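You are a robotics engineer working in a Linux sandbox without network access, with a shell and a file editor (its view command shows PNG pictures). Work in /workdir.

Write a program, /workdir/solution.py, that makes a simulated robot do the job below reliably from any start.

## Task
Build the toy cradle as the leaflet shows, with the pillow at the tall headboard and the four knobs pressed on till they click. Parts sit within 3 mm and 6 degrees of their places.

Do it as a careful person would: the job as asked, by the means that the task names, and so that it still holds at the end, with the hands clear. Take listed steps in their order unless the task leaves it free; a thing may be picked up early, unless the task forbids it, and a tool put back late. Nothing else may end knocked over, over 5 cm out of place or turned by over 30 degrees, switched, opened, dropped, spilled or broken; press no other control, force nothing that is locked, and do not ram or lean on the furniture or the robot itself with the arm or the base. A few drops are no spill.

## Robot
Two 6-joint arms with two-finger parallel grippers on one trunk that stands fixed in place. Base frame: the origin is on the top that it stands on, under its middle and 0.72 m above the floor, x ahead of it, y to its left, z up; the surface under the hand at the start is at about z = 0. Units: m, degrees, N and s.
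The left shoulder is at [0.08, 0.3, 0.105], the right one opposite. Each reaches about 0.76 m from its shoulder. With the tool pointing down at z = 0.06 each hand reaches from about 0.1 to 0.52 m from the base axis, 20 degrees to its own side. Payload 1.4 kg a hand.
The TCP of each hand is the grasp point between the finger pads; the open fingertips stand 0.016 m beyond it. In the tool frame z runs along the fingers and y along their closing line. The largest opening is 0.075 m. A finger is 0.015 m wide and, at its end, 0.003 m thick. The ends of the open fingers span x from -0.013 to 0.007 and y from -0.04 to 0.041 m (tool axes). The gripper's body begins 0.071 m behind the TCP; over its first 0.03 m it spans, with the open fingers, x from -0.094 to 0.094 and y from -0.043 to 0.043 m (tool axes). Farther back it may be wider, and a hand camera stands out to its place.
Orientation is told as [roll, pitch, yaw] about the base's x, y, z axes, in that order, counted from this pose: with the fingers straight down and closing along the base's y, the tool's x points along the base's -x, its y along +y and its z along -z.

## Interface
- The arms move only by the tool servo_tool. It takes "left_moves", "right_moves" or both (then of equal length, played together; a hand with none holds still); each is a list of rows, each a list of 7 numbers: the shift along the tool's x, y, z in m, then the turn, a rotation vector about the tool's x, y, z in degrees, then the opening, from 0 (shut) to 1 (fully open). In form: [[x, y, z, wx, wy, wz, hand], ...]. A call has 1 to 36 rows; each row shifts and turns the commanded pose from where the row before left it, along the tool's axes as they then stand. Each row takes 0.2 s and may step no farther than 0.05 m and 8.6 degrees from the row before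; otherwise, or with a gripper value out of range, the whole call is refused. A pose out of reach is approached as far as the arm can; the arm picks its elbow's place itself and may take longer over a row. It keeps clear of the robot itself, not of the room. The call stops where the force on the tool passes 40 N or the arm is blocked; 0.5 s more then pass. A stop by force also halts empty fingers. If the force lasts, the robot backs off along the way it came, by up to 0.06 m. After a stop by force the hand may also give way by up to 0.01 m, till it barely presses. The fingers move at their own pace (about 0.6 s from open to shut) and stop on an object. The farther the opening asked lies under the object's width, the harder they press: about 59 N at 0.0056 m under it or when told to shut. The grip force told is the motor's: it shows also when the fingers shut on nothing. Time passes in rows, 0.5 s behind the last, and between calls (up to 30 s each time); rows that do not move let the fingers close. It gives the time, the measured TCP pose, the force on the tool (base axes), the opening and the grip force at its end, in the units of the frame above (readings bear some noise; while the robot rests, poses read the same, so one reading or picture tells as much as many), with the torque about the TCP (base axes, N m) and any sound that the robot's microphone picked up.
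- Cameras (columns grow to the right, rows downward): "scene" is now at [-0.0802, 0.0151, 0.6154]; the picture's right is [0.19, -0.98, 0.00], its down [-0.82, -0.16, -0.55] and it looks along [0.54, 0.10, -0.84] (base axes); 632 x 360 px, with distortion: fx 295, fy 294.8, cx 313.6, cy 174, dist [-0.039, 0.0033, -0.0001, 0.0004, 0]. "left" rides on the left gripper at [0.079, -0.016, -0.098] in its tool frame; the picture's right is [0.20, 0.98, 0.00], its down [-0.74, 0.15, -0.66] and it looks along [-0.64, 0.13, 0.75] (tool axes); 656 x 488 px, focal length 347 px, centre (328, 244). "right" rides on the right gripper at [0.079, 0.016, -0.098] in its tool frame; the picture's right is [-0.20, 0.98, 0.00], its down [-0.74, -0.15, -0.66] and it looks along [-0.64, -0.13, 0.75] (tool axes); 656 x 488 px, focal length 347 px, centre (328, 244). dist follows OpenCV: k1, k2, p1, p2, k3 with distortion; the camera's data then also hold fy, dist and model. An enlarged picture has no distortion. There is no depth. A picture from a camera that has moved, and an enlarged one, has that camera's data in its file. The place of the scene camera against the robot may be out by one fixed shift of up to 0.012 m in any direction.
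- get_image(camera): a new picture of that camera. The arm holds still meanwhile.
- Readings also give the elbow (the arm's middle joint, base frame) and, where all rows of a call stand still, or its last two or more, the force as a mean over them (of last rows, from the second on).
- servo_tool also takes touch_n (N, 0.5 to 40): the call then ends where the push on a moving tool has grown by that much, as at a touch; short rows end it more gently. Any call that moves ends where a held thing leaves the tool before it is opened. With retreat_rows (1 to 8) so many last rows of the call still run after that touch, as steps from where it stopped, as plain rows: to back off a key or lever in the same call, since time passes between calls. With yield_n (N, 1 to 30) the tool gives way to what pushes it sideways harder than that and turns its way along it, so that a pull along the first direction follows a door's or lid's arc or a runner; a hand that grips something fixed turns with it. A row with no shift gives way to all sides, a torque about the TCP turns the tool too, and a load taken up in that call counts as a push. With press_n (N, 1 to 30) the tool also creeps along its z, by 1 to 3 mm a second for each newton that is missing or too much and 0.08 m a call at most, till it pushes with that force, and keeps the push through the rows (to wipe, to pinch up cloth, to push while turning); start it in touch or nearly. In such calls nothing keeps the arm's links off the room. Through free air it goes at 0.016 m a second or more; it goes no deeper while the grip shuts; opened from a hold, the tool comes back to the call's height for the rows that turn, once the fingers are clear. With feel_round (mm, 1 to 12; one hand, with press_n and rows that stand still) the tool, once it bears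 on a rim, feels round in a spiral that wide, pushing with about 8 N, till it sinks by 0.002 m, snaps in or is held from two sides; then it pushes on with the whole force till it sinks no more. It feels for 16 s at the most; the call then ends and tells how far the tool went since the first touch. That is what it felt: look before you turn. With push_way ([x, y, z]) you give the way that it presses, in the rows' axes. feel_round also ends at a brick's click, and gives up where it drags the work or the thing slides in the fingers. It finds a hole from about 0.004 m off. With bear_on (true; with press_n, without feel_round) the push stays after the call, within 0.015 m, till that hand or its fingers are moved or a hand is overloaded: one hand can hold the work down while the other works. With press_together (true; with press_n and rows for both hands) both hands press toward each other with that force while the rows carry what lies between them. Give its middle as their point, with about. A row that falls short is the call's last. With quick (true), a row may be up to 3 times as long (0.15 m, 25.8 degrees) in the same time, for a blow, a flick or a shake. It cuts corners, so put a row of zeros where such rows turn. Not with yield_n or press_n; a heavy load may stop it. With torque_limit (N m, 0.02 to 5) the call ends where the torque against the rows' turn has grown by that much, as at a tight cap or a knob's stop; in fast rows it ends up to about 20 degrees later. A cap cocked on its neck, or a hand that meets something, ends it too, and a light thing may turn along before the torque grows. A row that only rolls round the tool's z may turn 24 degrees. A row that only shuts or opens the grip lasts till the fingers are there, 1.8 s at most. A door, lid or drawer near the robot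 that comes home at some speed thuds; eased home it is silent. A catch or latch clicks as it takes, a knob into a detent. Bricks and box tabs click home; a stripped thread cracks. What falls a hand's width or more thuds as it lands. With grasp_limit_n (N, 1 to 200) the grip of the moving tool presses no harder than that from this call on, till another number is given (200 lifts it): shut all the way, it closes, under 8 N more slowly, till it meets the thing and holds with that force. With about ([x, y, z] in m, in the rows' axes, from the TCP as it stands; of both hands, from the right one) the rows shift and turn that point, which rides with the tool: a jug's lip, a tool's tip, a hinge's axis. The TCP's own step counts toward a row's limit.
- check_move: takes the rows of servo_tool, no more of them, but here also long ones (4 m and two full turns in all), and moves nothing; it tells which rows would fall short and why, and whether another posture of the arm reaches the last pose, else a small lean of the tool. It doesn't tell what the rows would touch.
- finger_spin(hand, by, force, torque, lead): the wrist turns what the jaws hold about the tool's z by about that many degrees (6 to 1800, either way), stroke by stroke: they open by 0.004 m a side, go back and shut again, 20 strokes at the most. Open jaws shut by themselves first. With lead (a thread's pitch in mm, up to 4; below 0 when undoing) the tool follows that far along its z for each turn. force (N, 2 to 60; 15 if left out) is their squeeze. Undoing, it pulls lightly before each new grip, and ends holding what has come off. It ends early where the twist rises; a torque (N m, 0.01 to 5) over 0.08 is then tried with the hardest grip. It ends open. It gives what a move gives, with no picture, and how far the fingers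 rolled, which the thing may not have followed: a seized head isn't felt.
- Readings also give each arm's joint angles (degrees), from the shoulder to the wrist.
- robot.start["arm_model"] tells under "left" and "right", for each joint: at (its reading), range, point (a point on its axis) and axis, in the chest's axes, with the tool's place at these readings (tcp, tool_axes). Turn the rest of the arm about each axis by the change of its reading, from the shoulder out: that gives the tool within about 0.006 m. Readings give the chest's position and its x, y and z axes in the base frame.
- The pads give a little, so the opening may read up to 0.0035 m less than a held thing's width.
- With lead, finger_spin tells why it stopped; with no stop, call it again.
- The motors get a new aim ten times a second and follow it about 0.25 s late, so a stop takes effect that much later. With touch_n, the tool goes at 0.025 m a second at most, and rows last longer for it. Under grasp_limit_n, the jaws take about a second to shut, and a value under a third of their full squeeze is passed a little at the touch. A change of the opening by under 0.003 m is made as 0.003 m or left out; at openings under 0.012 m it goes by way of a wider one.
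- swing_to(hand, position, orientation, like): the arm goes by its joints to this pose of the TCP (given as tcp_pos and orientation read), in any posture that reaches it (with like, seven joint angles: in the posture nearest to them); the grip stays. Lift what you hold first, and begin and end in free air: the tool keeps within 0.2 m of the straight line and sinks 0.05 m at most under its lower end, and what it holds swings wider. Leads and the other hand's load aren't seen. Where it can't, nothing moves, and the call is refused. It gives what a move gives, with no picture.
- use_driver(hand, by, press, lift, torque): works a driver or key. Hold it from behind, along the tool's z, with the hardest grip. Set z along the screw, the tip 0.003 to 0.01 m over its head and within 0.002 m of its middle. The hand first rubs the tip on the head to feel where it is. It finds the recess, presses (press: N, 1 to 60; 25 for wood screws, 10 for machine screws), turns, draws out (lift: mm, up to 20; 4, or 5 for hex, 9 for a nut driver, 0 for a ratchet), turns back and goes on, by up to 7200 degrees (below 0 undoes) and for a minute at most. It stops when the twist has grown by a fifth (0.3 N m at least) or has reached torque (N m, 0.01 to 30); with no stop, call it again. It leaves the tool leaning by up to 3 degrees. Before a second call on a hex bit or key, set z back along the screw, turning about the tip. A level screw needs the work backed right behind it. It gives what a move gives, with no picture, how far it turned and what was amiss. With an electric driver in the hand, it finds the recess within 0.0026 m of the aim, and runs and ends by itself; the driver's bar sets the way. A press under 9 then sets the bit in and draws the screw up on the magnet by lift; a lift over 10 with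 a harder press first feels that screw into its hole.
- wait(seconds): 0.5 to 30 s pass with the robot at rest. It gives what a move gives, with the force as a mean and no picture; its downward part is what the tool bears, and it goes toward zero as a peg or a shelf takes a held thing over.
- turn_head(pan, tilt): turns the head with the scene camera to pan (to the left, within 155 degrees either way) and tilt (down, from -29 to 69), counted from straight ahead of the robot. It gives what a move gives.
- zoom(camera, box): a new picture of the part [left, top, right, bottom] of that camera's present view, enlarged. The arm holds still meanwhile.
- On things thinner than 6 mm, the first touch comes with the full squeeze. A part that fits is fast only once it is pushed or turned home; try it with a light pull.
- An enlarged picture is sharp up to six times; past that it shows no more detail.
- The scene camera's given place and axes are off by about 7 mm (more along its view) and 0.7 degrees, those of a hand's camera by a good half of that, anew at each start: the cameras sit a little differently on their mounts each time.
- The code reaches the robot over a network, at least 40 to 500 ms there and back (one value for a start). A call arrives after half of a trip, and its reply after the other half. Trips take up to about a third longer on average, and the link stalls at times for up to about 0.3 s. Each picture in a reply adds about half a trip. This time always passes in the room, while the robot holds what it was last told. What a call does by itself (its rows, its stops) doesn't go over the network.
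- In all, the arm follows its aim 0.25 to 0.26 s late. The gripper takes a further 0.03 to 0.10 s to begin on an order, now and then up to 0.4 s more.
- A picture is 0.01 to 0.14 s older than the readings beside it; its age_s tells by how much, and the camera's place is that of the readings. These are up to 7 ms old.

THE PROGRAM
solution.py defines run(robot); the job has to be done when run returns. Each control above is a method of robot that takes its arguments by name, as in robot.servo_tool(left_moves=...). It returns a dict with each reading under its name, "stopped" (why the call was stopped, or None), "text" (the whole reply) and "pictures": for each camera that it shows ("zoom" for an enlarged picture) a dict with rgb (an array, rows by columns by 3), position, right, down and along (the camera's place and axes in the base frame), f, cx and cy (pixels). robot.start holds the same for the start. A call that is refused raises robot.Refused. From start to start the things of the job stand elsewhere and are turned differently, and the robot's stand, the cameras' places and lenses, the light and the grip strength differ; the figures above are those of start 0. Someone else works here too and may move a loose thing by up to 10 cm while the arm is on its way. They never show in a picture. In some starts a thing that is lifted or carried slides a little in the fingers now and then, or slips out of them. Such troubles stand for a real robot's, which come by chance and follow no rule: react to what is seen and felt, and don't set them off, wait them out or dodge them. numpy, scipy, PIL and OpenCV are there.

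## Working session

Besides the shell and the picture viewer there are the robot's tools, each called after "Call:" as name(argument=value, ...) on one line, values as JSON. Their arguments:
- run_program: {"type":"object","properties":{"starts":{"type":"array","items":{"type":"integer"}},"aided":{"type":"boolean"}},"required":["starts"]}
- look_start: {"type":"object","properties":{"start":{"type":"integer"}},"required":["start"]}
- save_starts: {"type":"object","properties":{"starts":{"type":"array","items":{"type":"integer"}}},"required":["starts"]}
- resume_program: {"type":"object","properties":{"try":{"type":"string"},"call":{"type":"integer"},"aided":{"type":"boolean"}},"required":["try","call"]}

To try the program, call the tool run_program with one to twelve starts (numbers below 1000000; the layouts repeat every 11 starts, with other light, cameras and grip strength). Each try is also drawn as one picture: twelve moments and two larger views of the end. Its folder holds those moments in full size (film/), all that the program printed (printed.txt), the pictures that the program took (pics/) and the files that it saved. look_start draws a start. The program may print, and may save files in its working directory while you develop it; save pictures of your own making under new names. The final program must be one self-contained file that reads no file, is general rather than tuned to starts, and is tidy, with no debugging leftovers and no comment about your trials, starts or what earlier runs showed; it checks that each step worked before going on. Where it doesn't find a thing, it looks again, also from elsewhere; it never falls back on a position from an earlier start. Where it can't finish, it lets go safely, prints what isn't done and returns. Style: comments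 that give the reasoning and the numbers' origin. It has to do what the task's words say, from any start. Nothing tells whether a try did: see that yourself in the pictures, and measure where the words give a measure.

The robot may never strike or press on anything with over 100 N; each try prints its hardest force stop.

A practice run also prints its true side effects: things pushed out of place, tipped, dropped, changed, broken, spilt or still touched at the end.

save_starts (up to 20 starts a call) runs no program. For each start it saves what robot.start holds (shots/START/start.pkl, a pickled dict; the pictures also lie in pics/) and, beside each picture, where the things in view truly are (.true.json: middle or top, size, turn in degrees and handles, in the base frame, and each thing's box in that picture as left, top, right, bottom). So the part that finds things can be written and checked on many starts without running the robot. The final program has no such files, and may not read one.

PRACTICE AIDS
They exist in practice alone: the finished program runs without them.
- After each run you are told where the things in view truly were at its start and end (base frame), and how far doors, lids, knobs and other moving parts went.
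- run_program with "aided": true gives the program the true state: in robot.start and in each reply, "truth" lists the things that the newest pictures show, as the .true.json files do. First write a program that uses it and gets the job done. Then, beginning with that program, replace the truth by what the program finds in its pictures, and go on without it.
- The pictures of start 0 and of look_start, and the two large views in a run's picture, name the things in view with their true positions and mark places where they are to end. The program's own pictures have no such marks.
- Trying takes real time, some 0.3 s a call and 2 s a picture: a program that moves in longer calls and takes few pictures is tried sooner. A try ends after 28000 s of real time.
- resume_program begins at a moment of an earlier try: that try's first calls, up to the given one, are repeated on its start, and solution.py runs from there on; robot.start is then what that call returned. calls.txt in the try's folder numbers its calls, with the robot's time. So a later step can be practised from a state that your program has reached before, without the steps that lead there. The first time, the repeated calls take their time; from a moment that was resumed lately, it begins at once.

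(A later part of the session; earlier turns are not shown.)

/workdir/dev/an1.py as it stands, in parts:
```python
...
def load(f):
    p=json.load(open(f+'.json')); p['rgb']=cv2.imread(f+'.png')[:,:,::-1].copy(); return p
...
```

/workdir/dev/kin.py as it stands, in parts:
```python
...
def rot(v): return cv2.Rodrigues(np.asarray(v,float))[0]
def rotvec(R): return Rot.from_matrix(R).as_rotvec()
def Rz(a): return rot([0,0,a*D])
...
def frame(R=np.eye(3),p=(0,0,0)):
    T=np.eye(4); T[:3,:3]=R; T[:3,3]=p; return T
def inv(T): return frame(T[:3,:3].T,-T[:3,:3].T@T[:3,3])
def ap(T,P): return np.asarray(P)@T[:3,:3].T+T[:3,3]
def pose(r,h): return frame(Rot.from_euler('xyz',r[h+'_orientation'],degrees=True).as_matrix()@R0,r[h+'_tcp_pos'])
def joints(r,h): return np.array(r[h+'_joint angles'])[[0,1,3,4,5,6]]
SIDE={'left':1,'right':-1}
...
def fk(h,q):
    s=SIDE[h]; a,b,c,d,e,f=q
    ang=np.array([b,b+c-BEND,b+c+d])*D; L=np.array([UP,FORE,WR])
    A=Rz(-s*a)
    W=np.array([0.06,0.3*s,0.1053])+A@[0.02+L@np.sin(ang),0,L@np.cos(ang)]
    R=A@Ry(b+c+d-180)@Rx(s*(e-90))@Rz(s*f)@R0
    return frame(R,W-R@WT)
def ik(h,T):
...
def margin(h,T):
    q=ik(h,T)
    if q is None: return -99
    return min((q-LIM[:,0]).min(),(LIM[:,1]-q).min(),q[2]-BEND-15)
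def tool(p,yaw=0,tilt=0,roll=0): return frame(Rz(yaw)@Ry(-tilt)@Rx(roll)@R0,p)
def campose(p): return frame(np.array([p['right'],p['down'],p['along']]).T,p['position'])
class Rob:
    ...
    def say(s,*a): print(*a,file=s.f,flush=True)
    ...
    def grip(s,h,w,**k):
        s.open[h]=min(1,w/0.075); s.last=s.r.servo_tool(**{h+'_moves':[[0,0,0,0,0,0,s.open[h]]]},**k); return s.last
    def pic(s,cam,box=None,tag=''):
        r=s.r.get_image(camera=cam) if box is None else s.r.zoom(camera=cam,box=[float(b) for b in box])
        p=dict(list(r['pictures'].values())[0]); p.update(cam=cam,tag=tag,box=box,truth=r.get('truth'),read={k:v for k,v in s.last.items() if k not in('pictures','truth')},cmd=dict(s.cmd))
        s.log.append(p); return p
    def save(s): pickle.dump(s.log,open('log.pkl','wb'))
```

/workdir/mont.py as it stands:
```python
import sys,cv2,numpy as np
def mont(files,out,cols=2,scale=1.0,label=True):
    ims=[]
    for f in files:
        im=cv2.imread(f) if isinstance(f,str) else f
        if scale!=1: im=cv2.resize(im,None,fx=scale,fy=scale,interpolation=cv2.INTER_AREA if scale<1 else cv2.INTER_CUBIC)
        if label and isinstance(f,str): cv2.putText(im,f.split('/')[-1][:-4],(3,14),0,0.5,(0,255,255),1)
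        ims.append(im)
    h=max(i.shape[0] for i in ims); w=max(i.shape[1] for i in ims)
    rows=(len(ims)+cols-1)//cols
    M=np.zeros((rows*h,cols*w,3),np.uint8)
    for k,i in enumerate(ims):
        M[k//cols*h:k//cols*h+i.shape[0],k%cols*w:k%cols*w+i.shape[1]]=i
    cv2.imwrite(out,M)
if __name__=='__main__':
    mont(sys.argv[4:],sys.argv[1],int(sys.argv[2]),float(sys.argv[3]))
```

View /workdir/tmp/a.png

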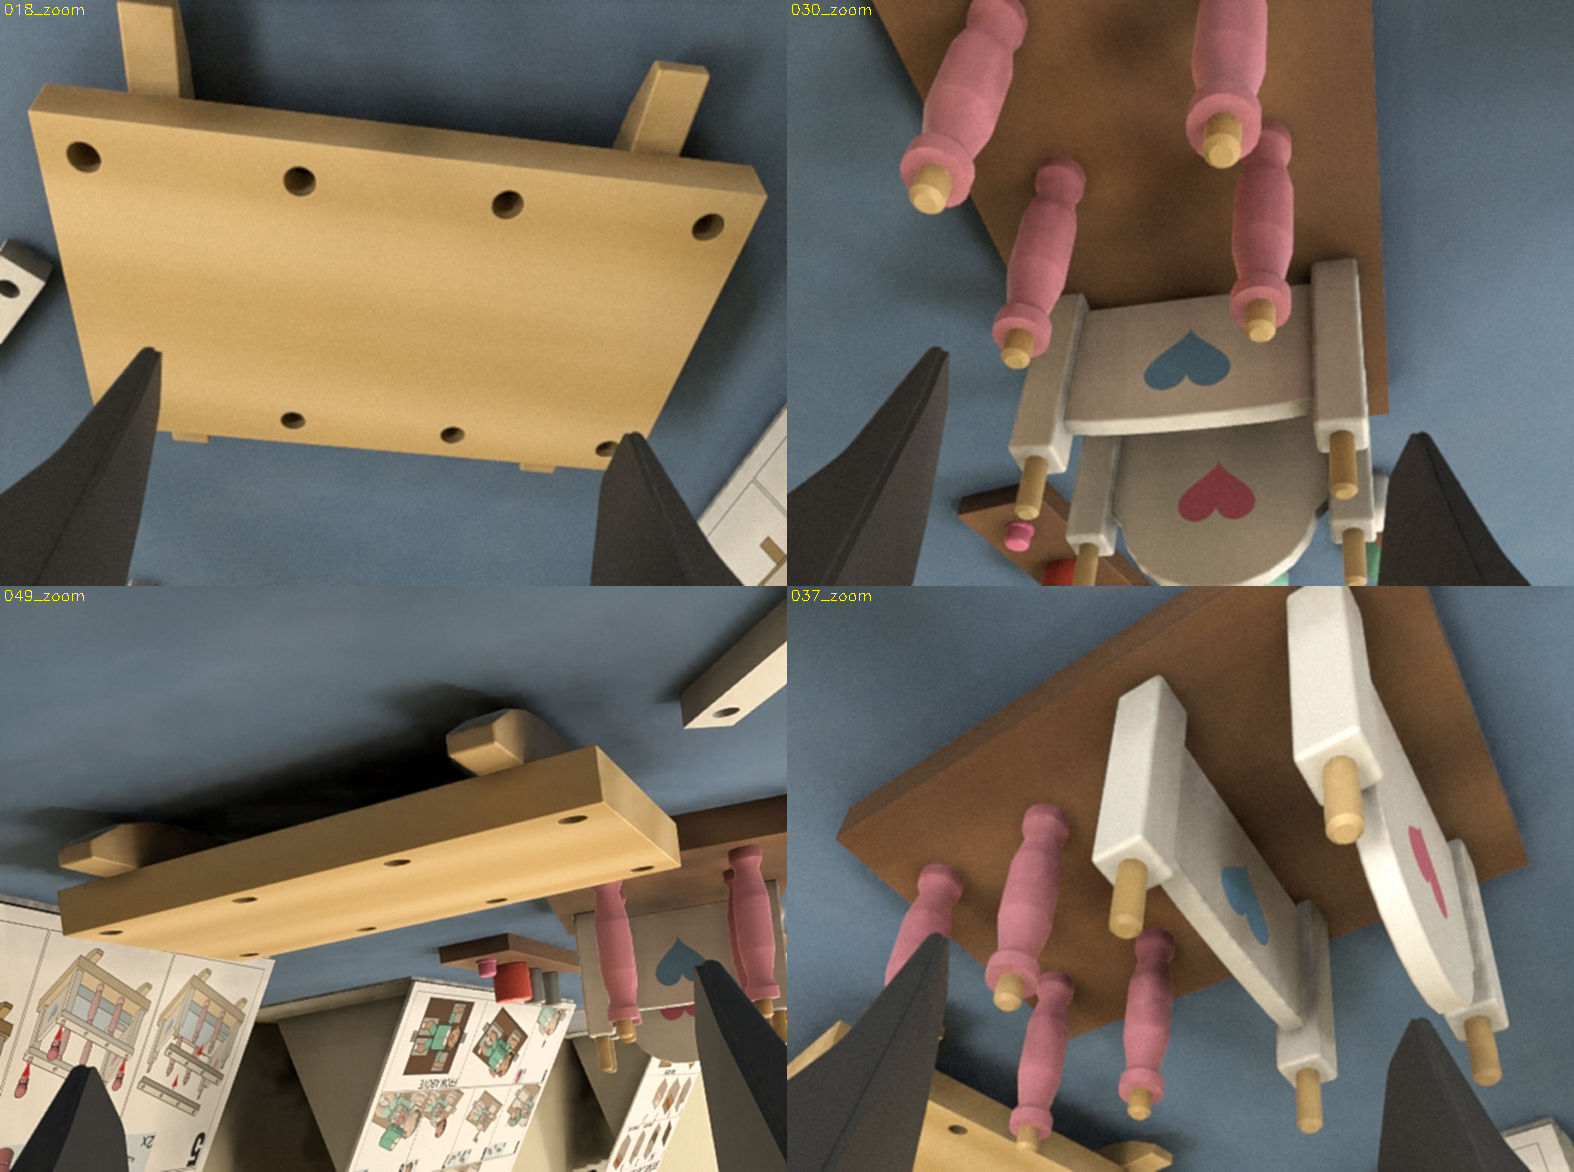

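```bash
cd /workdir; cat > dev/an2.py <<'E'
import sys; sys.path.insert(0,'/workdir/dev')
from an1 import *
from scipy.optimize import least_squares
HOLES=np.array([[x,y,0.036] for x in(-.084,-.028,.028,.084) for y in(-.045,.045)])
def proj(p,T,P):
    Q=ap(inv(T),P); return Q[:,:2]/Q[:,2:]*p['f']+[p['cx'],p['cy']]
def blobs(p):
    im=p['rgb'].astype(np.float32); 
    r,g,b=im[...,0],im[...,1],im[...,2]
    wood=((r>b*1.35)&(g>b*1.15)&(g>0.68*r)&(r>90)).astype(np.uint8)
    wood=cv2.morphologyEx(wood,cv2.MORPH_OPEN,np.ones((3,3)))
    n,l,st,c=cv2.connectedComponentsWithStats(wood); k=1+st[1:,4].argmax()
    cs,_=cv2.findContours((l==k).astype(np.uint8),cv2.RETR_EXTERNAL,cv2.CHAIN_APPROX_NONE)
    m=np.zeros_like(wood); cv2.fillPoly(m,cs,1)
    bg=cv2.medianBlur(p['rgb'][...,0].copy(),51).astype(np.float32)
    dark=((r<0.75*bg)&(cv2.erode(m,np.ones((3,3)))>0)).astype(np.uint8)
    n,l,st,c=cv2.connectedComponentsWithStats(dark)
    return np.array([c[i] for i in range(1,n) if 15<st[i,4]<2000 and st[i,4]>0.55*st[i,2]*st[i,3]])
def pnp(p,F):
    B=blobs(p); P=ap(F,HOLES); T0=campose(p); U=proj(p,T0,P)
    best=None
    for b in B:
        for u in U:
            if np.linalg.norm(b-u)>p['f']*0.2: continue
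            d=np.linalg.norm((U+b-u)[:,None]-B[None],axis=2); s=np.minimum(d.min(1),p['f']*0.04).sum()
            if best is None or s<best[0]: best=(s,d)
    d=best[1]; i=np.where(d.min(1)<p['f']*0.04)[0]; j=d.argmin(1)[i]
    f=lambda x:(proj(p,T0@frame(rot(x[:3]),x[3:]),P[i])-B[j]).ravel()
    r=least_squares(f,np.zeros(6)); return T0@frame(rot(r.x[:3]),r.x[3:]),len(i),np.sqrt(np.mean(r.fun**2))
if __name__=='__main__':
    L=pickle.load(open(sys.argv[1]+'/log.pkl','rb'))
    F=frame(Rz(-1),[0.342,0.091,0])
    for p in L:
        if not p['tag'].startswith('floor'): continue
        try: T,n,e=pnp(p,F)
        except Exception as x: print('fail'); continue
        h=p['cam']; M=pose(p['read'],h); X=inv(M)@campose(p); Tt=T@inv(X)
        print(h,p['tag'][5:6] or ' ',n,round(e,2),'true-read mm',(1000*(Tt[:3,3]-M[:3,3])).round(1),'rot(tool)',(rotvec(M[:3,:3].T@Tt[:3,:3])/D).round(2),'read-cmd q',(joints(p['read'],h)-ik(h,p['cmd'][h])).round(1),'true-read q',(ik(h,Tt)-ik(h,M)).round(1), joints(p['read'],h).round())
E
python3 dev/an2.py runs/005_start0
```

```text
left   8 0.21 true-read mm [-1.6 -0.2 -1.8] rot(tool) [-1.09 -0.15 -3.72] read-cmd q [-0.  -0.6  0.7 -0.7 -0.1  0.2] true-read q [ 0.3 -0.4  0.8 -0.5  1.2  4. ] [38.  3. 94. 73. 90.  2.]
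left z 7 0.04 true-read mm [-1.3  0.1 -2.3] rot(tool) [-0.79 -0.22 -3.62] read-cmd q [-0.  -0.6  0.7 -0.7 -0.1  0.2] true-read q [ 0.1 -0.5  1.1 -0.7  0.8  3.7] [38.  3. 94. 73. 90.  2.]
left   7 0.07 true-read mm [-1.1 -0.4 -2.1] rot(tool) [-0.85 -0.15 -3.59] read-cmd q [-0.4  0.3 -1.   1.  -0.5 -0.8] true-read q [ 0.2 -0.3  0.7 -0.4  1.   3.8] [ 40. -23. 115.  63.  92.   4.]
left z 8 0.05 true-read mm [-1.2 -0.5 -2.3] rot(tool) [-0.8  -0.16 -3.56] read-cmd q [-0.4  0.3 -1.   1.  -0.5 -0.8] true-read q [ 0.2 -0.4  0.8 -0.5  0.9  3.8] [ 40. -23. 115.  63.  92.   4.]
left   8 0.08 true-read mm [-3.2  0.7 -2. ] rot(tool) [-1.02  0.42 -3.45] read-cmd q [ 0.4 -0.8  1.1 -0.8  0.7  0.7] true-read q [ 0.4 -0.6  1.1 -0.8  1.2  3.9] [ 30.  -1. 100.  70.  81. -39.]
left z 8 0.12 true-read mm [-3.4  0.4 -2.4] rot(tool) [-1.01  0.36 -3.38] read-cmd q [ 0.4 -0.8  1.1 -0.8  0.7  0.7] true-read q [ 0.5 -0.7  1.3 -0.9  1.1  3.9] [ 30.  -1. 100.  70.  81. -39.]
left   8 0.09 true-read mm [ 1.1 -0.3 -2.7] rot(tool) [-0.42 -0.45 -3.68] read-cmd q [-0.2 -1.   1.1 -0.6 -0.4 -0.6] true-read q [-0.1 -0.3  0.9 -0.7  0.6  3.6] [ 47.   2.  96.  71. 100.  45.]
left z 8 2.35 true-read mm [-1.5 -3.4 -2.4] rot(tool) [-1.57 -0.88 -3.49] read-cmd q [-0.2 -1.   1.1 -0.6 -0.4 -0.6] true-read q [1.3 0.4 0.1 0.3 1.9 4.9] [ 47.   2.  96.  71. 100.  45.]
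left   7 0.25 true-read mm [-4.4  2.3 -1.9] rot(tool) [-1.25  0.77 -3.57] read-cmd q [ 0.5 -0.8  0.6 -0.4  0.9  0.9] true-read q [ 0.5 -1.5  2.2 -1.7  1.2  4.2] [ 29.  10.  85.  81.  81. -70.]
left z 7 0.38 true-read mm [-4.3  2.3 -2.2] rot(tool) [-1.15  0.71 -3.54] read-cmd q [ 0.5 -0.8  0.6 -0.4  0.9  0.9] true-read q [ 0.4 -1.4  2.2 -1.7  1.1  4.1] [ 29.  10.  85.  81.  81. -70.]
left   6 0.11 true-read mm [-1.   0.4 -2.3] rot(tool) [-0.86 -0.15 -3.69] read-cmd q [-0.3 -0.9 -0.7  0.8 -0.5 -0.8] true-read q [-0.  -0.4  0.9 -0.7  0.9  3.7] [37. 10. 94. 65. 90.  0.]
left z 6 3.0 true-read mm [-4.1 -0.9  1.3] rot(tool) [-2.    0.55 -3.52] read-cmd q [-0.3 -0.9 -0.7  0.8 -0.5 -0.8] true-read q [ 1.1 -0.  -0.3  1.   2.2  4.6] [37. 10. 94. 65. 90.  0.]
right   8 0.18 true-read mm [-5.8 -1.8 -0.6] rot(tool) [-0.75 -0.34 -0.72] read-cmd q [-0.2 -0.9  0.9  0.8 -0.5  0.5] true-read q [ 0.4 -1.4  1.7 -0.7 -0.6 -0.3] [56.  4. 94. 58. 90.  2.]
right z 8 0.07 true-read mm [-5.5 -1.4 -1.7] rot(tool) [-0.66 -0.43 -0.72] read-cmd q [-0.2 -0.9  0.9  0.8 -0.5  0.5] true-read q [ 0.4 -1.4  1.9 -1.  -0.5 -0.3] [56.  4. 94. 58. 90.  2.]
right   6 0.15 true-read mm [-4.5 -1.6  0.4] rot(tool) [-0.09 -0.79 -1.15] read-cmd q [ 0.   0.6 -0.4  0.4  0.8  0.7] true-read q [ 0.1 -1.6  1.6 -0.7 -0.5 -0.8] [ 36.  -5. 107.  52.  67. -38.]
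right z 8 0.06 true-read mm [-3.7 -1.4  0.1] rot(tool) [-0.19 -0.73 -1.14] read-cmd q [ 0.   0.6 -0.4  0.4  0.8  0.7] true-read q [-0.  -1.3  1.4 -0.6 -0.6 -1. ] [ 36.  -5. 107.  52.  67. -38.]
fail
right z 7 0.26 true-read mm [-3.1 -2.6  1. ] rot(tool) [-0.36 -0.89 -1.48] read-cmd q [ 0.5  0.2 -0.9  0.9  1.1 -0.2] true-read q [-1.1 -1.5  0.6  0.9 -1.5 -2.2] [ 23. -40. 142.  40.  57. -35.]
right   8 0.06 true-read mm [-7.2  0.  -3.1] rot(tool) [-0.93  0.01 -0.65] read-cmd q [-0.1 -0.5  0.6 -0.4 -0.6 -0.4] true-read q [ 0.8 -1.1  2.1 -1.3 -0.5 -0. ] [ 67.  12.  84.  63. 104.  34.]
right z 8 0.07 true-read mm [-7.3 -0.  -3.1] rot(tool) [-0.87  0.1  -0.63] read-cmd q [-0.1 -0.5  0.6 -0.4 -0.6 -0.4] true-read q [ 0.8 -1.   2.  -1.2 -0.5  0. ] [ 67.  12.  84.  63. 104.  34.]
```

```bash
cd /workdir; cat >> dev/kin.py <<'E'
CAM={h:frame(Rot.from_matrix(np.array([[0.2035*s,0.9792,0],[-0.739,0.153*s,-0.656],[-0.6425,0.133*s,0.7548]]).T).as_matrix(),[0.0787,-0.0167*s,-0.097]) for h,s in SIDE.items()}
def view(h,P,yaw,tilt,d,up=12):
    T=tool([0,0,0],yaw,tilt); C=T@CAM[h]
    ray=C[:3,:3]@[0,-math.sin(up*D),math.cos(up*D)]
    T[:3,3]=np.array(P)-ray*d-C[:3,3]
    return T
def boxat(C,P,size,f=347,cx=328,cy=244,W=656,H=488):
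    Q=ap(inv(C),P); u=Q[:2]/Q[2]*f+[cx,cy]; hh=size/2/Q[2]*f; hw=hh*W/H
    u=np.clip(u,[hw,hh],[W-hw,H-hh])
    return [u[0]-hw,u[1]-hh,u[0]+hw,u[1]+hh]
E
cat > solution.py <<'E'
import sys; sys.path.insert(0,'/workdir/dev')
from kin import *
OFF={'left':np.array([0.2,-0.4,0.9,-0.6,0.9,3.8]),'right':np.array([0.4,-1.4,1.8,-0.9,-0.5,-0.3])}
def run(robot):
    R=Rob(robot)
    def true(h): return fk(h,ik(h,pose(R.last,h))+OFF[h])
    def go(h,T,n=1,**k):
        q=ik(h,T)-OFF[h]; r=R.go(h,fk(h,q),hold=1,**k)
        for i in range(n-1):
            e=q-ik(h,pose(R.last,h)); r=R.go(h,fk(h,ik(h,R.cmd[h])+0.8*e),hold=1)
        R.say(h,(1000*(true(h)[:3,3]-T[:3,3])).round(1),r[h+'_wrist_force'],margin(h,T))
    def see(h,P,size,tag): R.pic(h,boxat(true(h)@CAM[h],P,size),tag=tag)
    go('right',tool([0.23,-0.15,0.115],70,50))
    # gripper shape
    go('left',tool([0.38,0.28,0.16],0,10))
    go('left',tool([0.30,0.1,0.11],-20,0)); see('right',[0.29,0.1,0.2],0.3,'grip'); see('right',[0.3,0.1,0.14],0.12,'grip')
    go('left',tool([0.30,0.1,0.11],-110,0)); see('right',[0.29,0.1,0.2],0.3,'grip'); R.grip('left',0.014); see('right',[0.3,0.1,0.14],0.12,'grip')
    R.grip('left',0.034)
    for name,P,yaw,w in [('spindle',[0.296,0.229,0.07],-13,0.034),('foot',[0.288,0.33,0.06],-13,0.034),('head',[0.299,0.378,0.085],-13,0.034)]:
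        R.grip('left',w)
        P=np.array(P)
        go('left',tool([0.3,0.2,0.16],yaw,15))
        go('left',tool([P[0],P[1],0.135],yaw,15),2); R.pic('left',tag=name+'pre')
        go('left',tool(P,yaw,15),2); R.pic('left',tag=name+'at')
        r=R.grip('left',0); R.say(name,r['left_width'],r['left_grip_force'])
        go('left',tool(P+[0,0,0.03],yaw,15),step=0.01)
        go('left',tool(P+[0,0,0.1],yaw,15))
        Q=np.array([0.3,0.1,P[2]+0.06])
        go('left',tool([0.3,0.1,P[2]+0.1],-20,15))
        go('left',tool(Q,-20,15),2); R.pic('left',tag=name+'held')
        see('right',[0.3,0.1,0.113],0.115,name)
        see('right',[0.3,0.1,0.08] if name=='spindle' else [0.258,0.115,0.075],0.05,name); see('right',[0.3,0.1,0.13] if name=='spindle' else [0.258,0.115,0.145],0.05,name)
        if name!='spindle':
            go('left',tool(Q,-110,15),2); see('right',[0.3,0.1,0.113],0.115,name)
        go('left',tool([0.15,0.12 if name!='head' else 0.17,P[2]+0.07],-60,15))
        go('left',tool([0.15,0.12 if name!='head' else 0.17,P[2]+0.0],-60,15))
        R.grip('left',0.075)
        go('left',tool([0.15,0.15,0.16],-60,15))
    R.save()
E
```

```text
(no output)
```

Call:
run_program(starts=[0], aided=true)

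```text
start 0: the program ran to its end; ended at 92 s after 82 calls; force stops 0; side effects: none; picture: runs/006_start0/film.png
truly, at the start (base frame, m): cradle floor middle [0.342, 0.091, 0.018], turned -1.0 degrees; headboard middle [0.299, 0.378, 0.054], turned -103.0 degrees; footboard middle [0.288, 0.33, 0.053], turned -103.0 degrees; spindle middle [0.248, 0.287, 0.048], turned -103.0 degrees; spindle middle [0.306, 0.274, 0.048], turned -103.0 degrees; spindle middle [0.238, 0.243, 0.048], turned -103.0 degrees; spindle middle [0.296, 0.229, 0.048], turned -103.0 degrees; cradle mattress middle [0.378, -0.371, 0.013], turned -5.0 degrees; cradle rail middle [0.163, 0.007, 0.005], turned 52.0 degrees; cradle rail middle [0.197, -0.204, 0.005], turned 67.0 degrees; cradle knob middle [0.367, -0.189, 0.012], turned 168.0 degrees; cradle knob middle [0.314, -0.223, 0.012], turned -59.0 degrees; cradle knob middle [0.427, -0.188, 0.012], turned 143.0 degrees; cradle knob middle [0.322, -0.271, 0.012], turned -168.0 degrees; peg holder middle [0.283, 0.309, 0.008], turned -103.0 degrees; soother middle [0.438, 0.44, 0.015], turned -90.0 degrees
truly, at the end (base frame, m): cradle floor middle [0.342, 0.091, 0.018], turned -1.0 degrees; headboard middle [0.189, 0.193, 0.017], turned 179.0 degrees; footboard middle [0.102, 0.088, 0.013], turned -59.0 degrees; spindle middle [0.247, 0.29, 0.048], turned -104.0 degrees; spindle middle [0.306, 0.276, 0.048], turned -104.0 degrees; spindle middle [0.237, 0.245, 0.048], turned -103.0 degrees; spindle middle [0.148, 0.137, 0.01], turned -164.0 degrees; cradle mattress middle [0.378, -0.371, 0.013], turned -5.0 degrees; cradle rail middle [0.142, 0.064, 0.005], turned 51.0 degrees; cradle rail middle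 [0.197, -0.204, 0.005], turned 67.0 degrees; cradle knob middle [0.367, -0.189, 0.012], turned 168.0 degrees; cradle knob middle [0.427, -0.188, 0.012], turned 143.0 degrees; peg holder middle [0.283, 0.311, 0.008], turned -104.0 degrees; right doll leg middle [0.27, 0.505, 0.016], turned -90.0 degrees; left doll leg middle [0.346, 0.505, 0.016], turned -90.0 degrees; soother middle [0.438, 0.44, 0.015], turned -90.0 degrees
```

```bash
cd /workdir; d=$(ls -d runs/* | tail -1); cat $d/log.txt | cut -c1-150; python3 mont.py tmp/a.png 6 0.42 $(ls $d/pics/*png | grep -v 000_)
```

```text
right [ 1.3 -2.9  1.6] [0.4, -1.3, 1.0] 32.385398634516434
left [-1.3  0.5  1.3] [1.9, -1.1, 1.3] 12.521818391875172
left [-3.4  4.6  0.9] [-1.9, 2.0, -0.3] 13.113478621149724
left [ 1.1  1.9 -3.3] [1.7, -1.5, 1.4] 14.611966284766766
left [ 0.9 -2.4 -1.1] [2.7, -1.2, 0.9] 18.380458382495192
left [0.6 0.  0. ] [1.4, -1.0, 0.6] 23.75413859945158
left [ 1.6 -0.8  1.5] [-0.4, -0.4, 1.4] 38.803340583316725
spindle 0.0125 58.8
left [-2.   0.4 -8.2] [-0.2, -0.6, -1.1] 31.73636973113412
left [ 0.9 -0.5 -4.2] [-0.8, 1.1, -1.5] 15.896785280940833
left [-1.5 -0.4 -1.6] [-1.1, 2.6, -1.5] 15.459714877094157
left [ 0.3 -0.8  0.9] [0.5, -1.1, 1.4] 24.687747433155394
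left [ 5.6 -3.9  0.3] [0.3, -1.4, 1.1] 19.98818371841925
left [1.8 2.6 2.2] [0.2, -0.8, 0.5] 36.073895577372355
left [ 1.9 -1.8 -4.9] [-1.0, -0.1, -1.2] 13.396904094971845
left [-6.3  0.8 -2.8] [-1.3, 0.5, -0.8] 18.380458382495192
left [ 0.5 -0.4 -0.4] [1.1, -0.4, 0.7] 22.10280456377744
left [1.3 0.2 2.4] [0.3, -1.1, 1.0] 39.609807997837294
foot 0.0059 59.3
left [-3.  -1.2 -8.4] [0.0, -0.9, -1.7] 32.39998518931674
left [ 1.  -0.6 -4.8] [-0.4, -0.2, -1.3] 16.530633453975355
left [-3.8  2.2 -1.8] [-1.0, 1.5, -2.1] 17.797686001081047
left [ 0.7 -0.6  1.3] [-0.6, -0.2, 0.1] 26.959647283998237
left [-0.5  0.7 -1. ] [-1.8, 0.7, -1.4] 17.25734307542332
left [ 3.2 -5.   0.9] [1.5, -1.2, 0.4] 22.19248383053062
left [ 1.6 -0.6  4.3] [0.5, 0.1, 1.0] 38.544361309698246
left [ 1.5 -2.2 -3.7] [-0.8, 0.0, -1.7] 13.396904094971845
left [-6.4 -0.4 -2.2] [-0.9, -0.5, 0.1] 18.380458382495192
left [-0.4 -0.   1.3] [-0.3, -0.9, 0.3] 21.829738765809836
left [1.1 0.3 2.1] [-2.0, -0.1, 0.8] 33.30083816714085
head 0.0059 58.8
left [-0.6 -0.  -5.7] [-1.2, -0.2, -0.9] 26.367518528904057
left [ 0.5  0.1 -1.3] [-0.6, -0.1, -2.3] 10.545831489672082
left [-3.5  3.6 -0.5] [-1.8, 1.9, -2.2] 11.892040846010119
left [ 0.5  0.2 -1.2] [1.6, -1.1, 0.7] 21.260863133880676
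left [ 0.2  0.9 -0.6] [-1.6, 2.0, -1.9] 11.53809850466753
left [ 2.7 -2.8  2.5] [1.7, -0.2, -0.6] 12.640200043996614
left [-2.8  3.1 10.3] [0.9, -0.8, 0.9] 27.714173556829337
left [1.2 0.4 6.8] [0.1, 2.0, -1.4] 13.396904094971845
```

View /workdir/tmp/a.png

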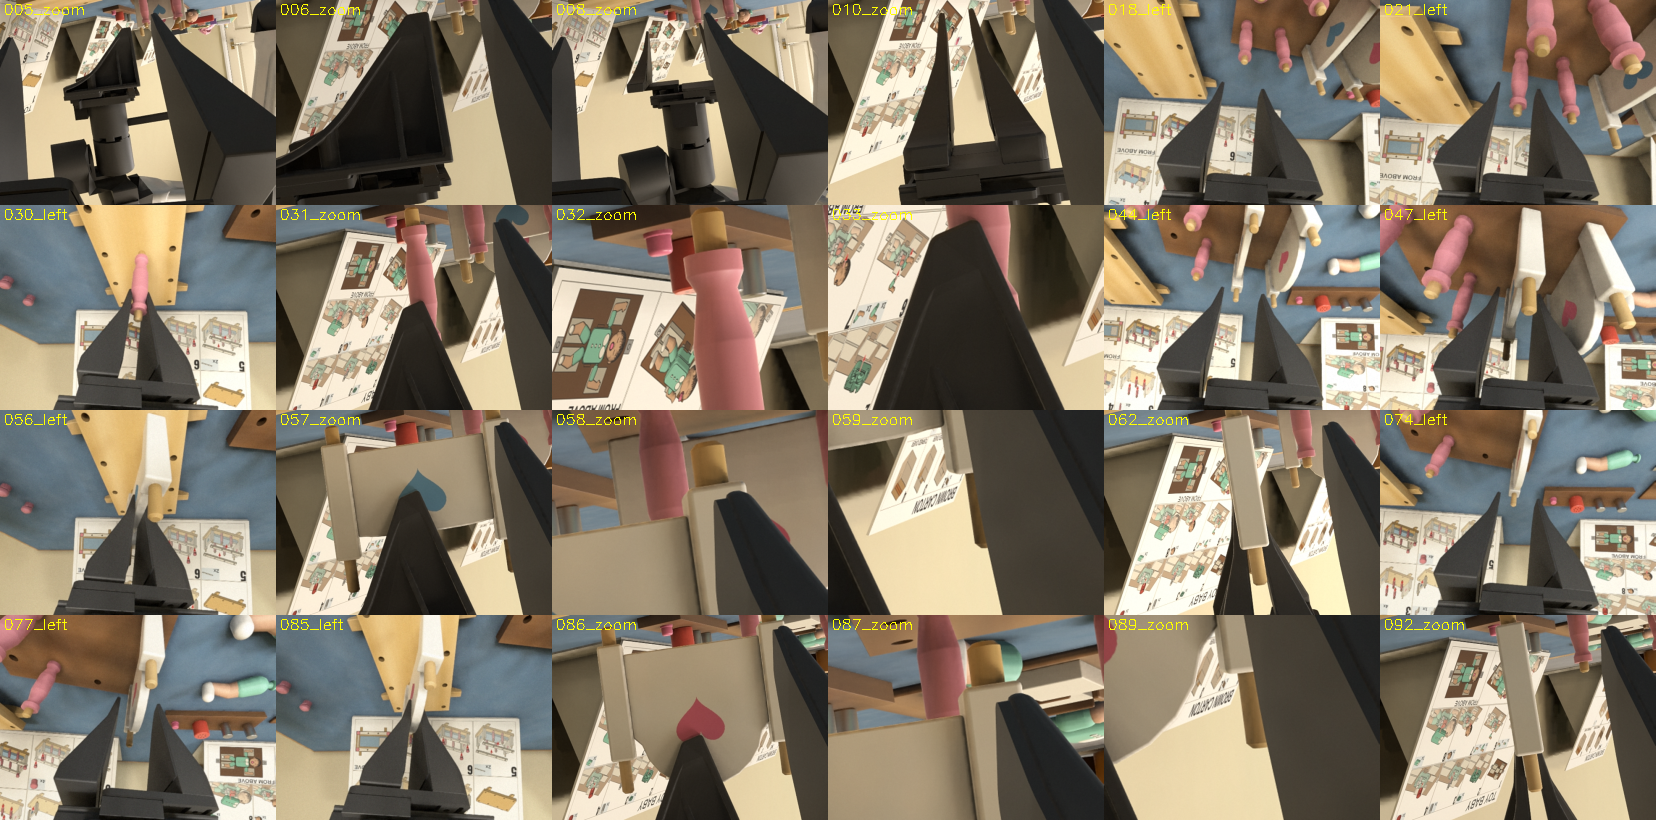

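```bash
cd /workdir; python3 -c "
from mont import *
d='runs/006_start0/pics/'
mont([cv2.imread(d+n+'.png')[::-1,::-1].copy() for n in ['005_zoom','008_zoom','006_zoom','010_zoom','057_zoom','086_zoom']],'tmp/a.png',2,1.0)
"
```

```text
(no output)
```

View /workdir/tmp/a.png

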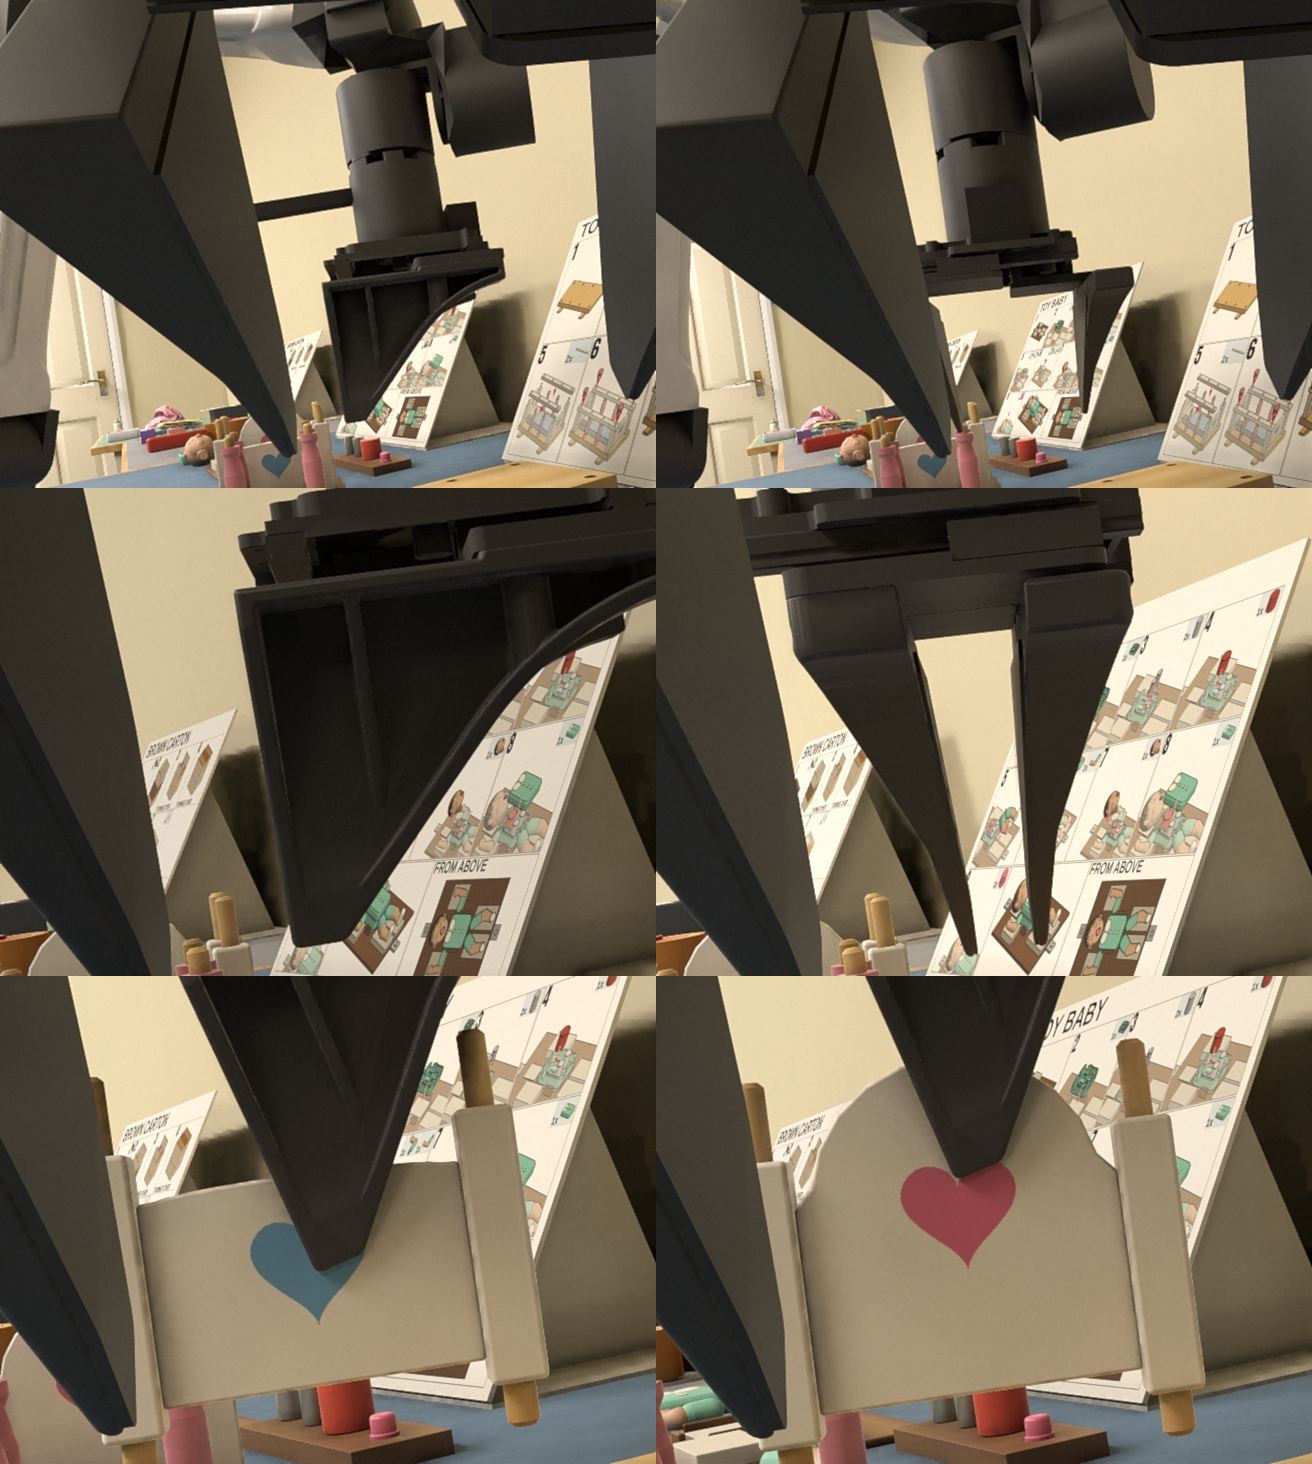

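```bash
cd /workdir; cat > solution.py <<'E'
import sys; sys.path.insert(0,'/workdir/dev')
from kin import *
OFF={'left':np.array([0.2,-0.4,0.9,-0.6,0.9,3.8]),'right':np.array([0.4,-1.4,1.8,-0.9,-0.5,-0.3])}
def run(robot):
    R=Rob(robot)
    def true(h): return fk(h,ik(h,pose(R.last,h))+OFF[h])
    def go(h,T,n=1,**k):
        q=ik(h,T)-OFF[h]; r=R.go(h,fk(h,q),hold=1,**k)
        for i in range(n-1):
            e=q-ik(h,pose(R.last,h)); r=R.go(h,fk(h,ik(h,R.cmd[h])+0.8*e),hold=1)
    def see(h,P,size,tag): R.pic(h,boxat(true(h)@CAM[h],P,size),tag=tag)
    go('left',tool([0.3,0.2,0.16],-60,20))
    go('left',tool([0.25,0.12,0.14],-75,65))
    go('right',tool([0.3,-0.2,0.12],15,10))
    Q=np.array([0.3,-0.1,0.13])
    for name,P,yaw,w in [('knob',[0.314,-0.223,0.021],15,0.04),('mat',[0.378,-0.371,0.019],-5,0.075),('rail',[0.197,-0.204,0.018],67,0.04)]:
        R.grip('right',w)
        P=np.array(P)
        go('right',tool([P[0],P[1],0.09],yaw,15),2); R.pic('right',tag=name+'pre')
        go('right',tool(P+[0,0,0.02],yaw,15),2); R.pic('right',tag=name+'pre')
        go('right',tool(P,yaw,15),2); R.pic('right',tag=name+'at')
        r=R.grip('right',0); R.say(name,r['right_width'],r['right_grip_force'],r['right_tcp_pos'])
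        go('right',tool(P+[0,0,0.1],yaw,15))
        go('right',tool(Q,15,15),2); R.pic('right',tag=name+'held'); r=R.last; R.say(name,r['right_width'],r['right_wrist_force'])
        see('left',Q-[0,0,0.005],0.05 if name=='knob' else 0.15,name)
        go('right',tool(Q,105,15),2); see('left',Q-[0,0,0.005],0.05 if name!='mat' else 0.1,name)
        go('right',tool(Q+[0,0,0.03],15,15,45),2); see('left',Q+[0,0,0.025],0.05 if name=='knob' else 0.15,name)
        go('right',tool(Q,15,15))
        go('right',tool(P+[0,0,0.07],yaw,15))
        go('right',tool(P+[0,0,0.001],yaw,15),2)
        R.grip('right',w)
        go('right',tool(P+[0,0,0.07],yaw,15))
    R.grip('right',0.02)
    go('right',tool(Q-[0,0,0.04],15,0),2); see('left',Q+[0,0,0.0],0.14,'grip');see('left',Q+[-0.05,0,0.05],0.2,'grip')
    go('right',tool(Q-[0,0,0.04],105,0),2); see('left',Q+[0,0,0.0],0.14,'grip')
    go('right',tool(Q-[0,0,0.04],-75,0),2); see('left',Q+[0,0,0.03],0.2,'grip')
    R.save()
E
```

```text
(no output)
```

Call:
run_program(starts=[0], aided=true)

```text
start 0: the program ran to its end; ended at 116 s after 98 calls; force stops 0; side effects: none; picture: runs/007_start0/film.png
truly, at the start (base frame, m): cradle floor middle [0.342, 0.091, 0.018], turned -1.0 degrees; headboard middle [0.299, 0.378, 0.054], turned -103.0 degrees; footboard middle [0.288, 0.33, 0.053], turned -103.0 degrees; spindle middle [0.248, 0.287, 0.048], turned -103.0 degrees; spindle middle [0.306, 0.274, 0.048], turned -103.0 degrees; spindle middle [0.238, 0.243, 0.048], turned -103.0 degrees; spindle middle [0.296, 0.229, 0.048], turned -103.0 degrees; cradle mattress middle [0.378, -0.371, 0.013], turned -5.0 degrees; cradle rail middle [0.163, 0.007, 0.005], turned 52.0 degrees; cradle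 rail middle [0.197, -0.204, 0.005], turned 67.0 degrees; cradle knob middle [0.367, -0.189, 0.012], turned 168.0 degrees; cradle knob middle [0.314, -0.223, 0.012], turned -59.0 degrees; cradle knob middle [0.427, -0.188, 0.012], turned 143.0 degrees; cradle knob middle [0.322, -0.271, 0.012], turned -168.0 degrees; peg holder middle [0.283, 0.309, 0.008], turned -103.0 degrees; soother middle [0.438, 0.44, 0.015], turned -90.0 degrees
truly, at the end (base frame, m): cradle floor middle [0.342, 0.091, 0.018], turned -1.0 degrees; headboard middle [0.299, 0.378, 0.054], turned -103.0 degrees; footboard middle [0.288, 0.33, 0.053], turned -103.0 degrees; spindle middle [0.248, 0.287, 0.048], turned -103.0 degrees; spindle middle [0.306, 0.274, 0.048], turned -103.0 degrees; spindle middle [0.238, 0.243, 0.048], turned -103.0 degrees; spindle middle [0.296, 0.229, 0.048], turned -103.0 degrees; cradle mattress middle [0.378, -0.377, 0.013], turned -6.0 degrees; cradle rail middle [0.163, 0.007, 0.005], turned 52.0 degrees; cradle rail middle [0.2, -0.203, 0.005], turned 66.0 degrees; cradle knob middle [0.367, -0.189, 0.012], turned 168.0 degrees; cradle knob middle [0.191, -0.28, 0.01], turned 162.0 degrees; cradle knob middle [0.427, -0.188, 0.012], turned 143.0 degrees; cradle knob middle [0.322, -0.271, 0.012], turned -168.0 degrees; peg holder middle [0.283, 0.309, 0.008], turned -103.0 degrees; leaflet middle [0.603, 0.099, 0.133], turned -95.0 degrees
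```

```bash
cd /workdir; d=$(ls -d runs/* | tail -1); cat $d/log.txt | cut -c1-150; python3 mont.py tmp/a.png 7 0.36 $(ls $d/pics/*png | grep -v 000_)
```

```text
knob 0.0 44.8 [0.3221, -0.2244, 0.0236]
knob 0.0 [-0.8, -2.6, -1.9]
mat 0.0284 56.7 [0.3847, -0.376, 0.021]
mat 0.0281 [-1.2, -1.4, -2.0]
rail 0.0149 59.3 [0.2036, -0.2038, 0.0225]
rail 0.0149 [-0.7, -2.0, -1.7]
```

View /workdir/tmp/a.png

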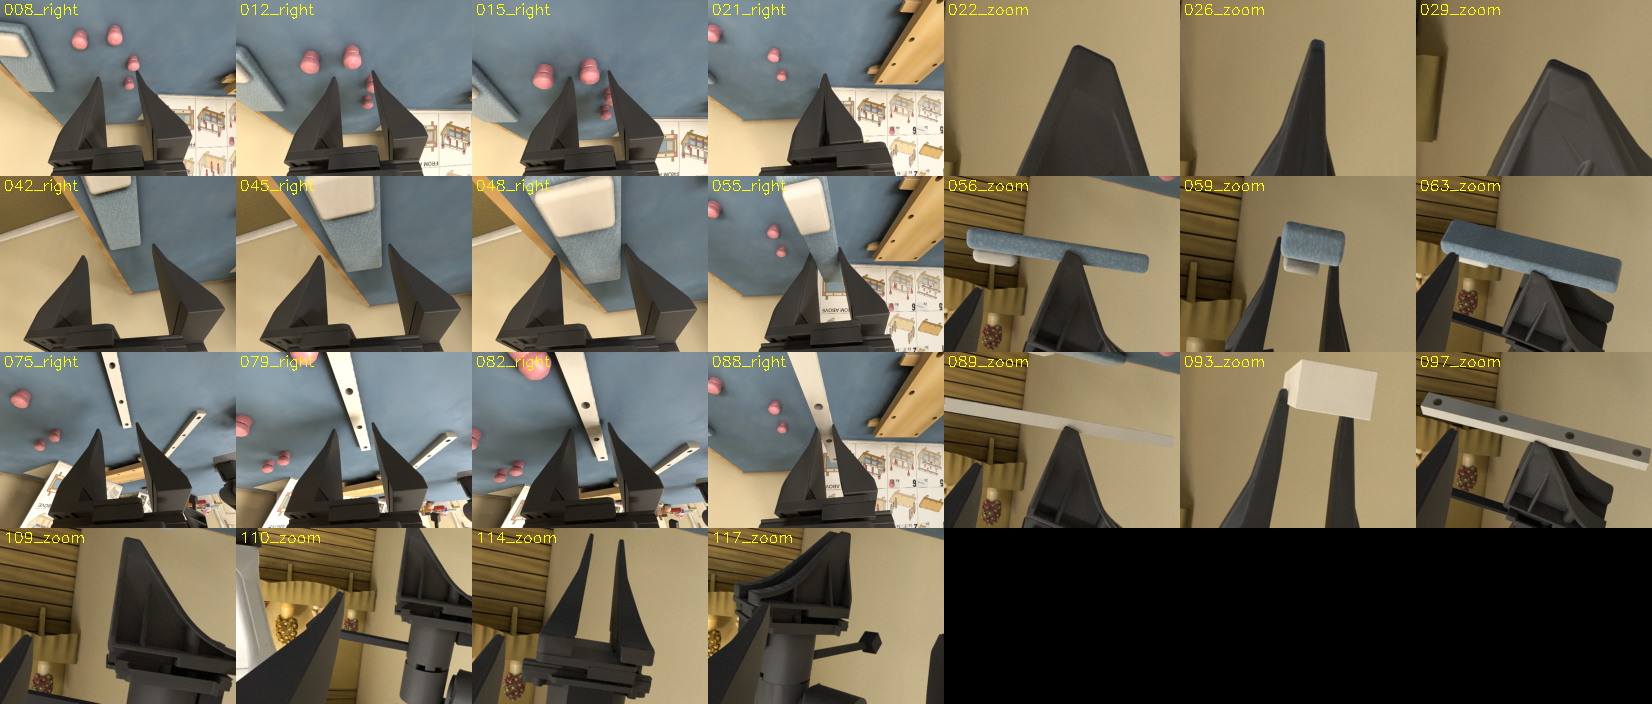

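```bash
cd /workdir; cat > dev/an3.py <<'E'
import sys; sys.path.insert(0,'/workdir/dev')
from an2 import *
OFF={'left':np.array([0.2,-0.4,0.9,-0.6,0.9,3.8]),'right':np.array([0.4,-1.4,1.8,-0.9,-0.5,-0.3])}
def true(p,h): return fk(h,ik(h,pose(p['read'],h))+OFF[h])
def rect(p,C,P,xr,yr,s=6,grid=10):
    # P: plane frame (x right, y down), ranges in mm
    X,Y=np.meshgrid(np.arange(xr[0],xr[1],1/s),np.arange(yr[0],yr[1],1/s))
    U=proj(p,C,ap(P,np.c_[X.ravel(),Y.ravel(),0*X.ravel()]/1000)).astype(np.float32)
    im=cv2.remap(p['rgb'],U[:,0].reshape(X.shape),U[:,1].reshape(X.shape),cv2.INTER_CUBIC)[:,:,::-1].copy()
    im=(255*(im/255.)**0.7).astype(np.uint8); o=im.copy()
    for x in range(-200,200,grid):
        if xr[0]<=x<xr[1]: cv2.line(o,(int((x-xr[0])*s),0),(int((x-xr[0])*s),9999),(0,255,0),1); cv2.putText(im,str(x),(int((x-xr[0])*s),12),0,0.4,(0,0,255),1)
        if yr[0]<=x<yr[1]: cv2.line(o,(0,int((x-yr[0])*s)),(9999,int((x-yr[0])*s)),(0,255,0),1); cv2.putText(im,str(x),(0,int((x-yr[0])*s)),0,0.4,(0,0,255),1)
    return cv2.addWeighted(im,0.75,o,0.25,0)
XZ=frame(np.array([[1,0,0],[0,0,1],[0,-1,0]]).T); YZ=frame(np.array([[0,1,0],[0,0,1],[1,0,0]]).T)
if __name__=='__main__':
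    from mont import mont
    L=pickle.load(open('runs/007_start0/log.pkl','rb'))
    G=[p for p in L if p['tag']=='grip']; M=[p for p in L if p['tag']=='mat']
    out=[]
    for p,P,xr,yr in [(G[0],frame(p=[0,0.012,0])@XZ,(-100,30),(-100,25)),(G[2],YZ,(-65,65),(-100,25)),(M[0],frame(Ry(-15),p=[0,0.014,0])@XZ,(-85,85),(-30,40)),(M[1],frame(Ry(-15))@frame(p=[-0.07,0,0])@YZ,(-65,65),(-30,40))]:
        out.append(rect(p,true(p,'left')@CAM['left'],true(p,'right')@P,xr,yr,5))
    mont(out,'tmp/a.png',2)
E
PYTHONPATH=. python3 dev/an3.py
```

```text
Traceback (most recent call last):
  File "/workdir/dev/an3.py", line 2, in <module>
    from an2 import *
  File "/workdir/dev/an2.py", line 2, in <module>
    from an1 import *
  File "/workdir/dev/an1.py", line 2, in <module>
    from kin import *
  File "/workdir/dev/kin.py", line 1, in <module>
    import numpy as np, cv2, pickle, math
ModuleNotFoundError: No module named 'cv2'
```

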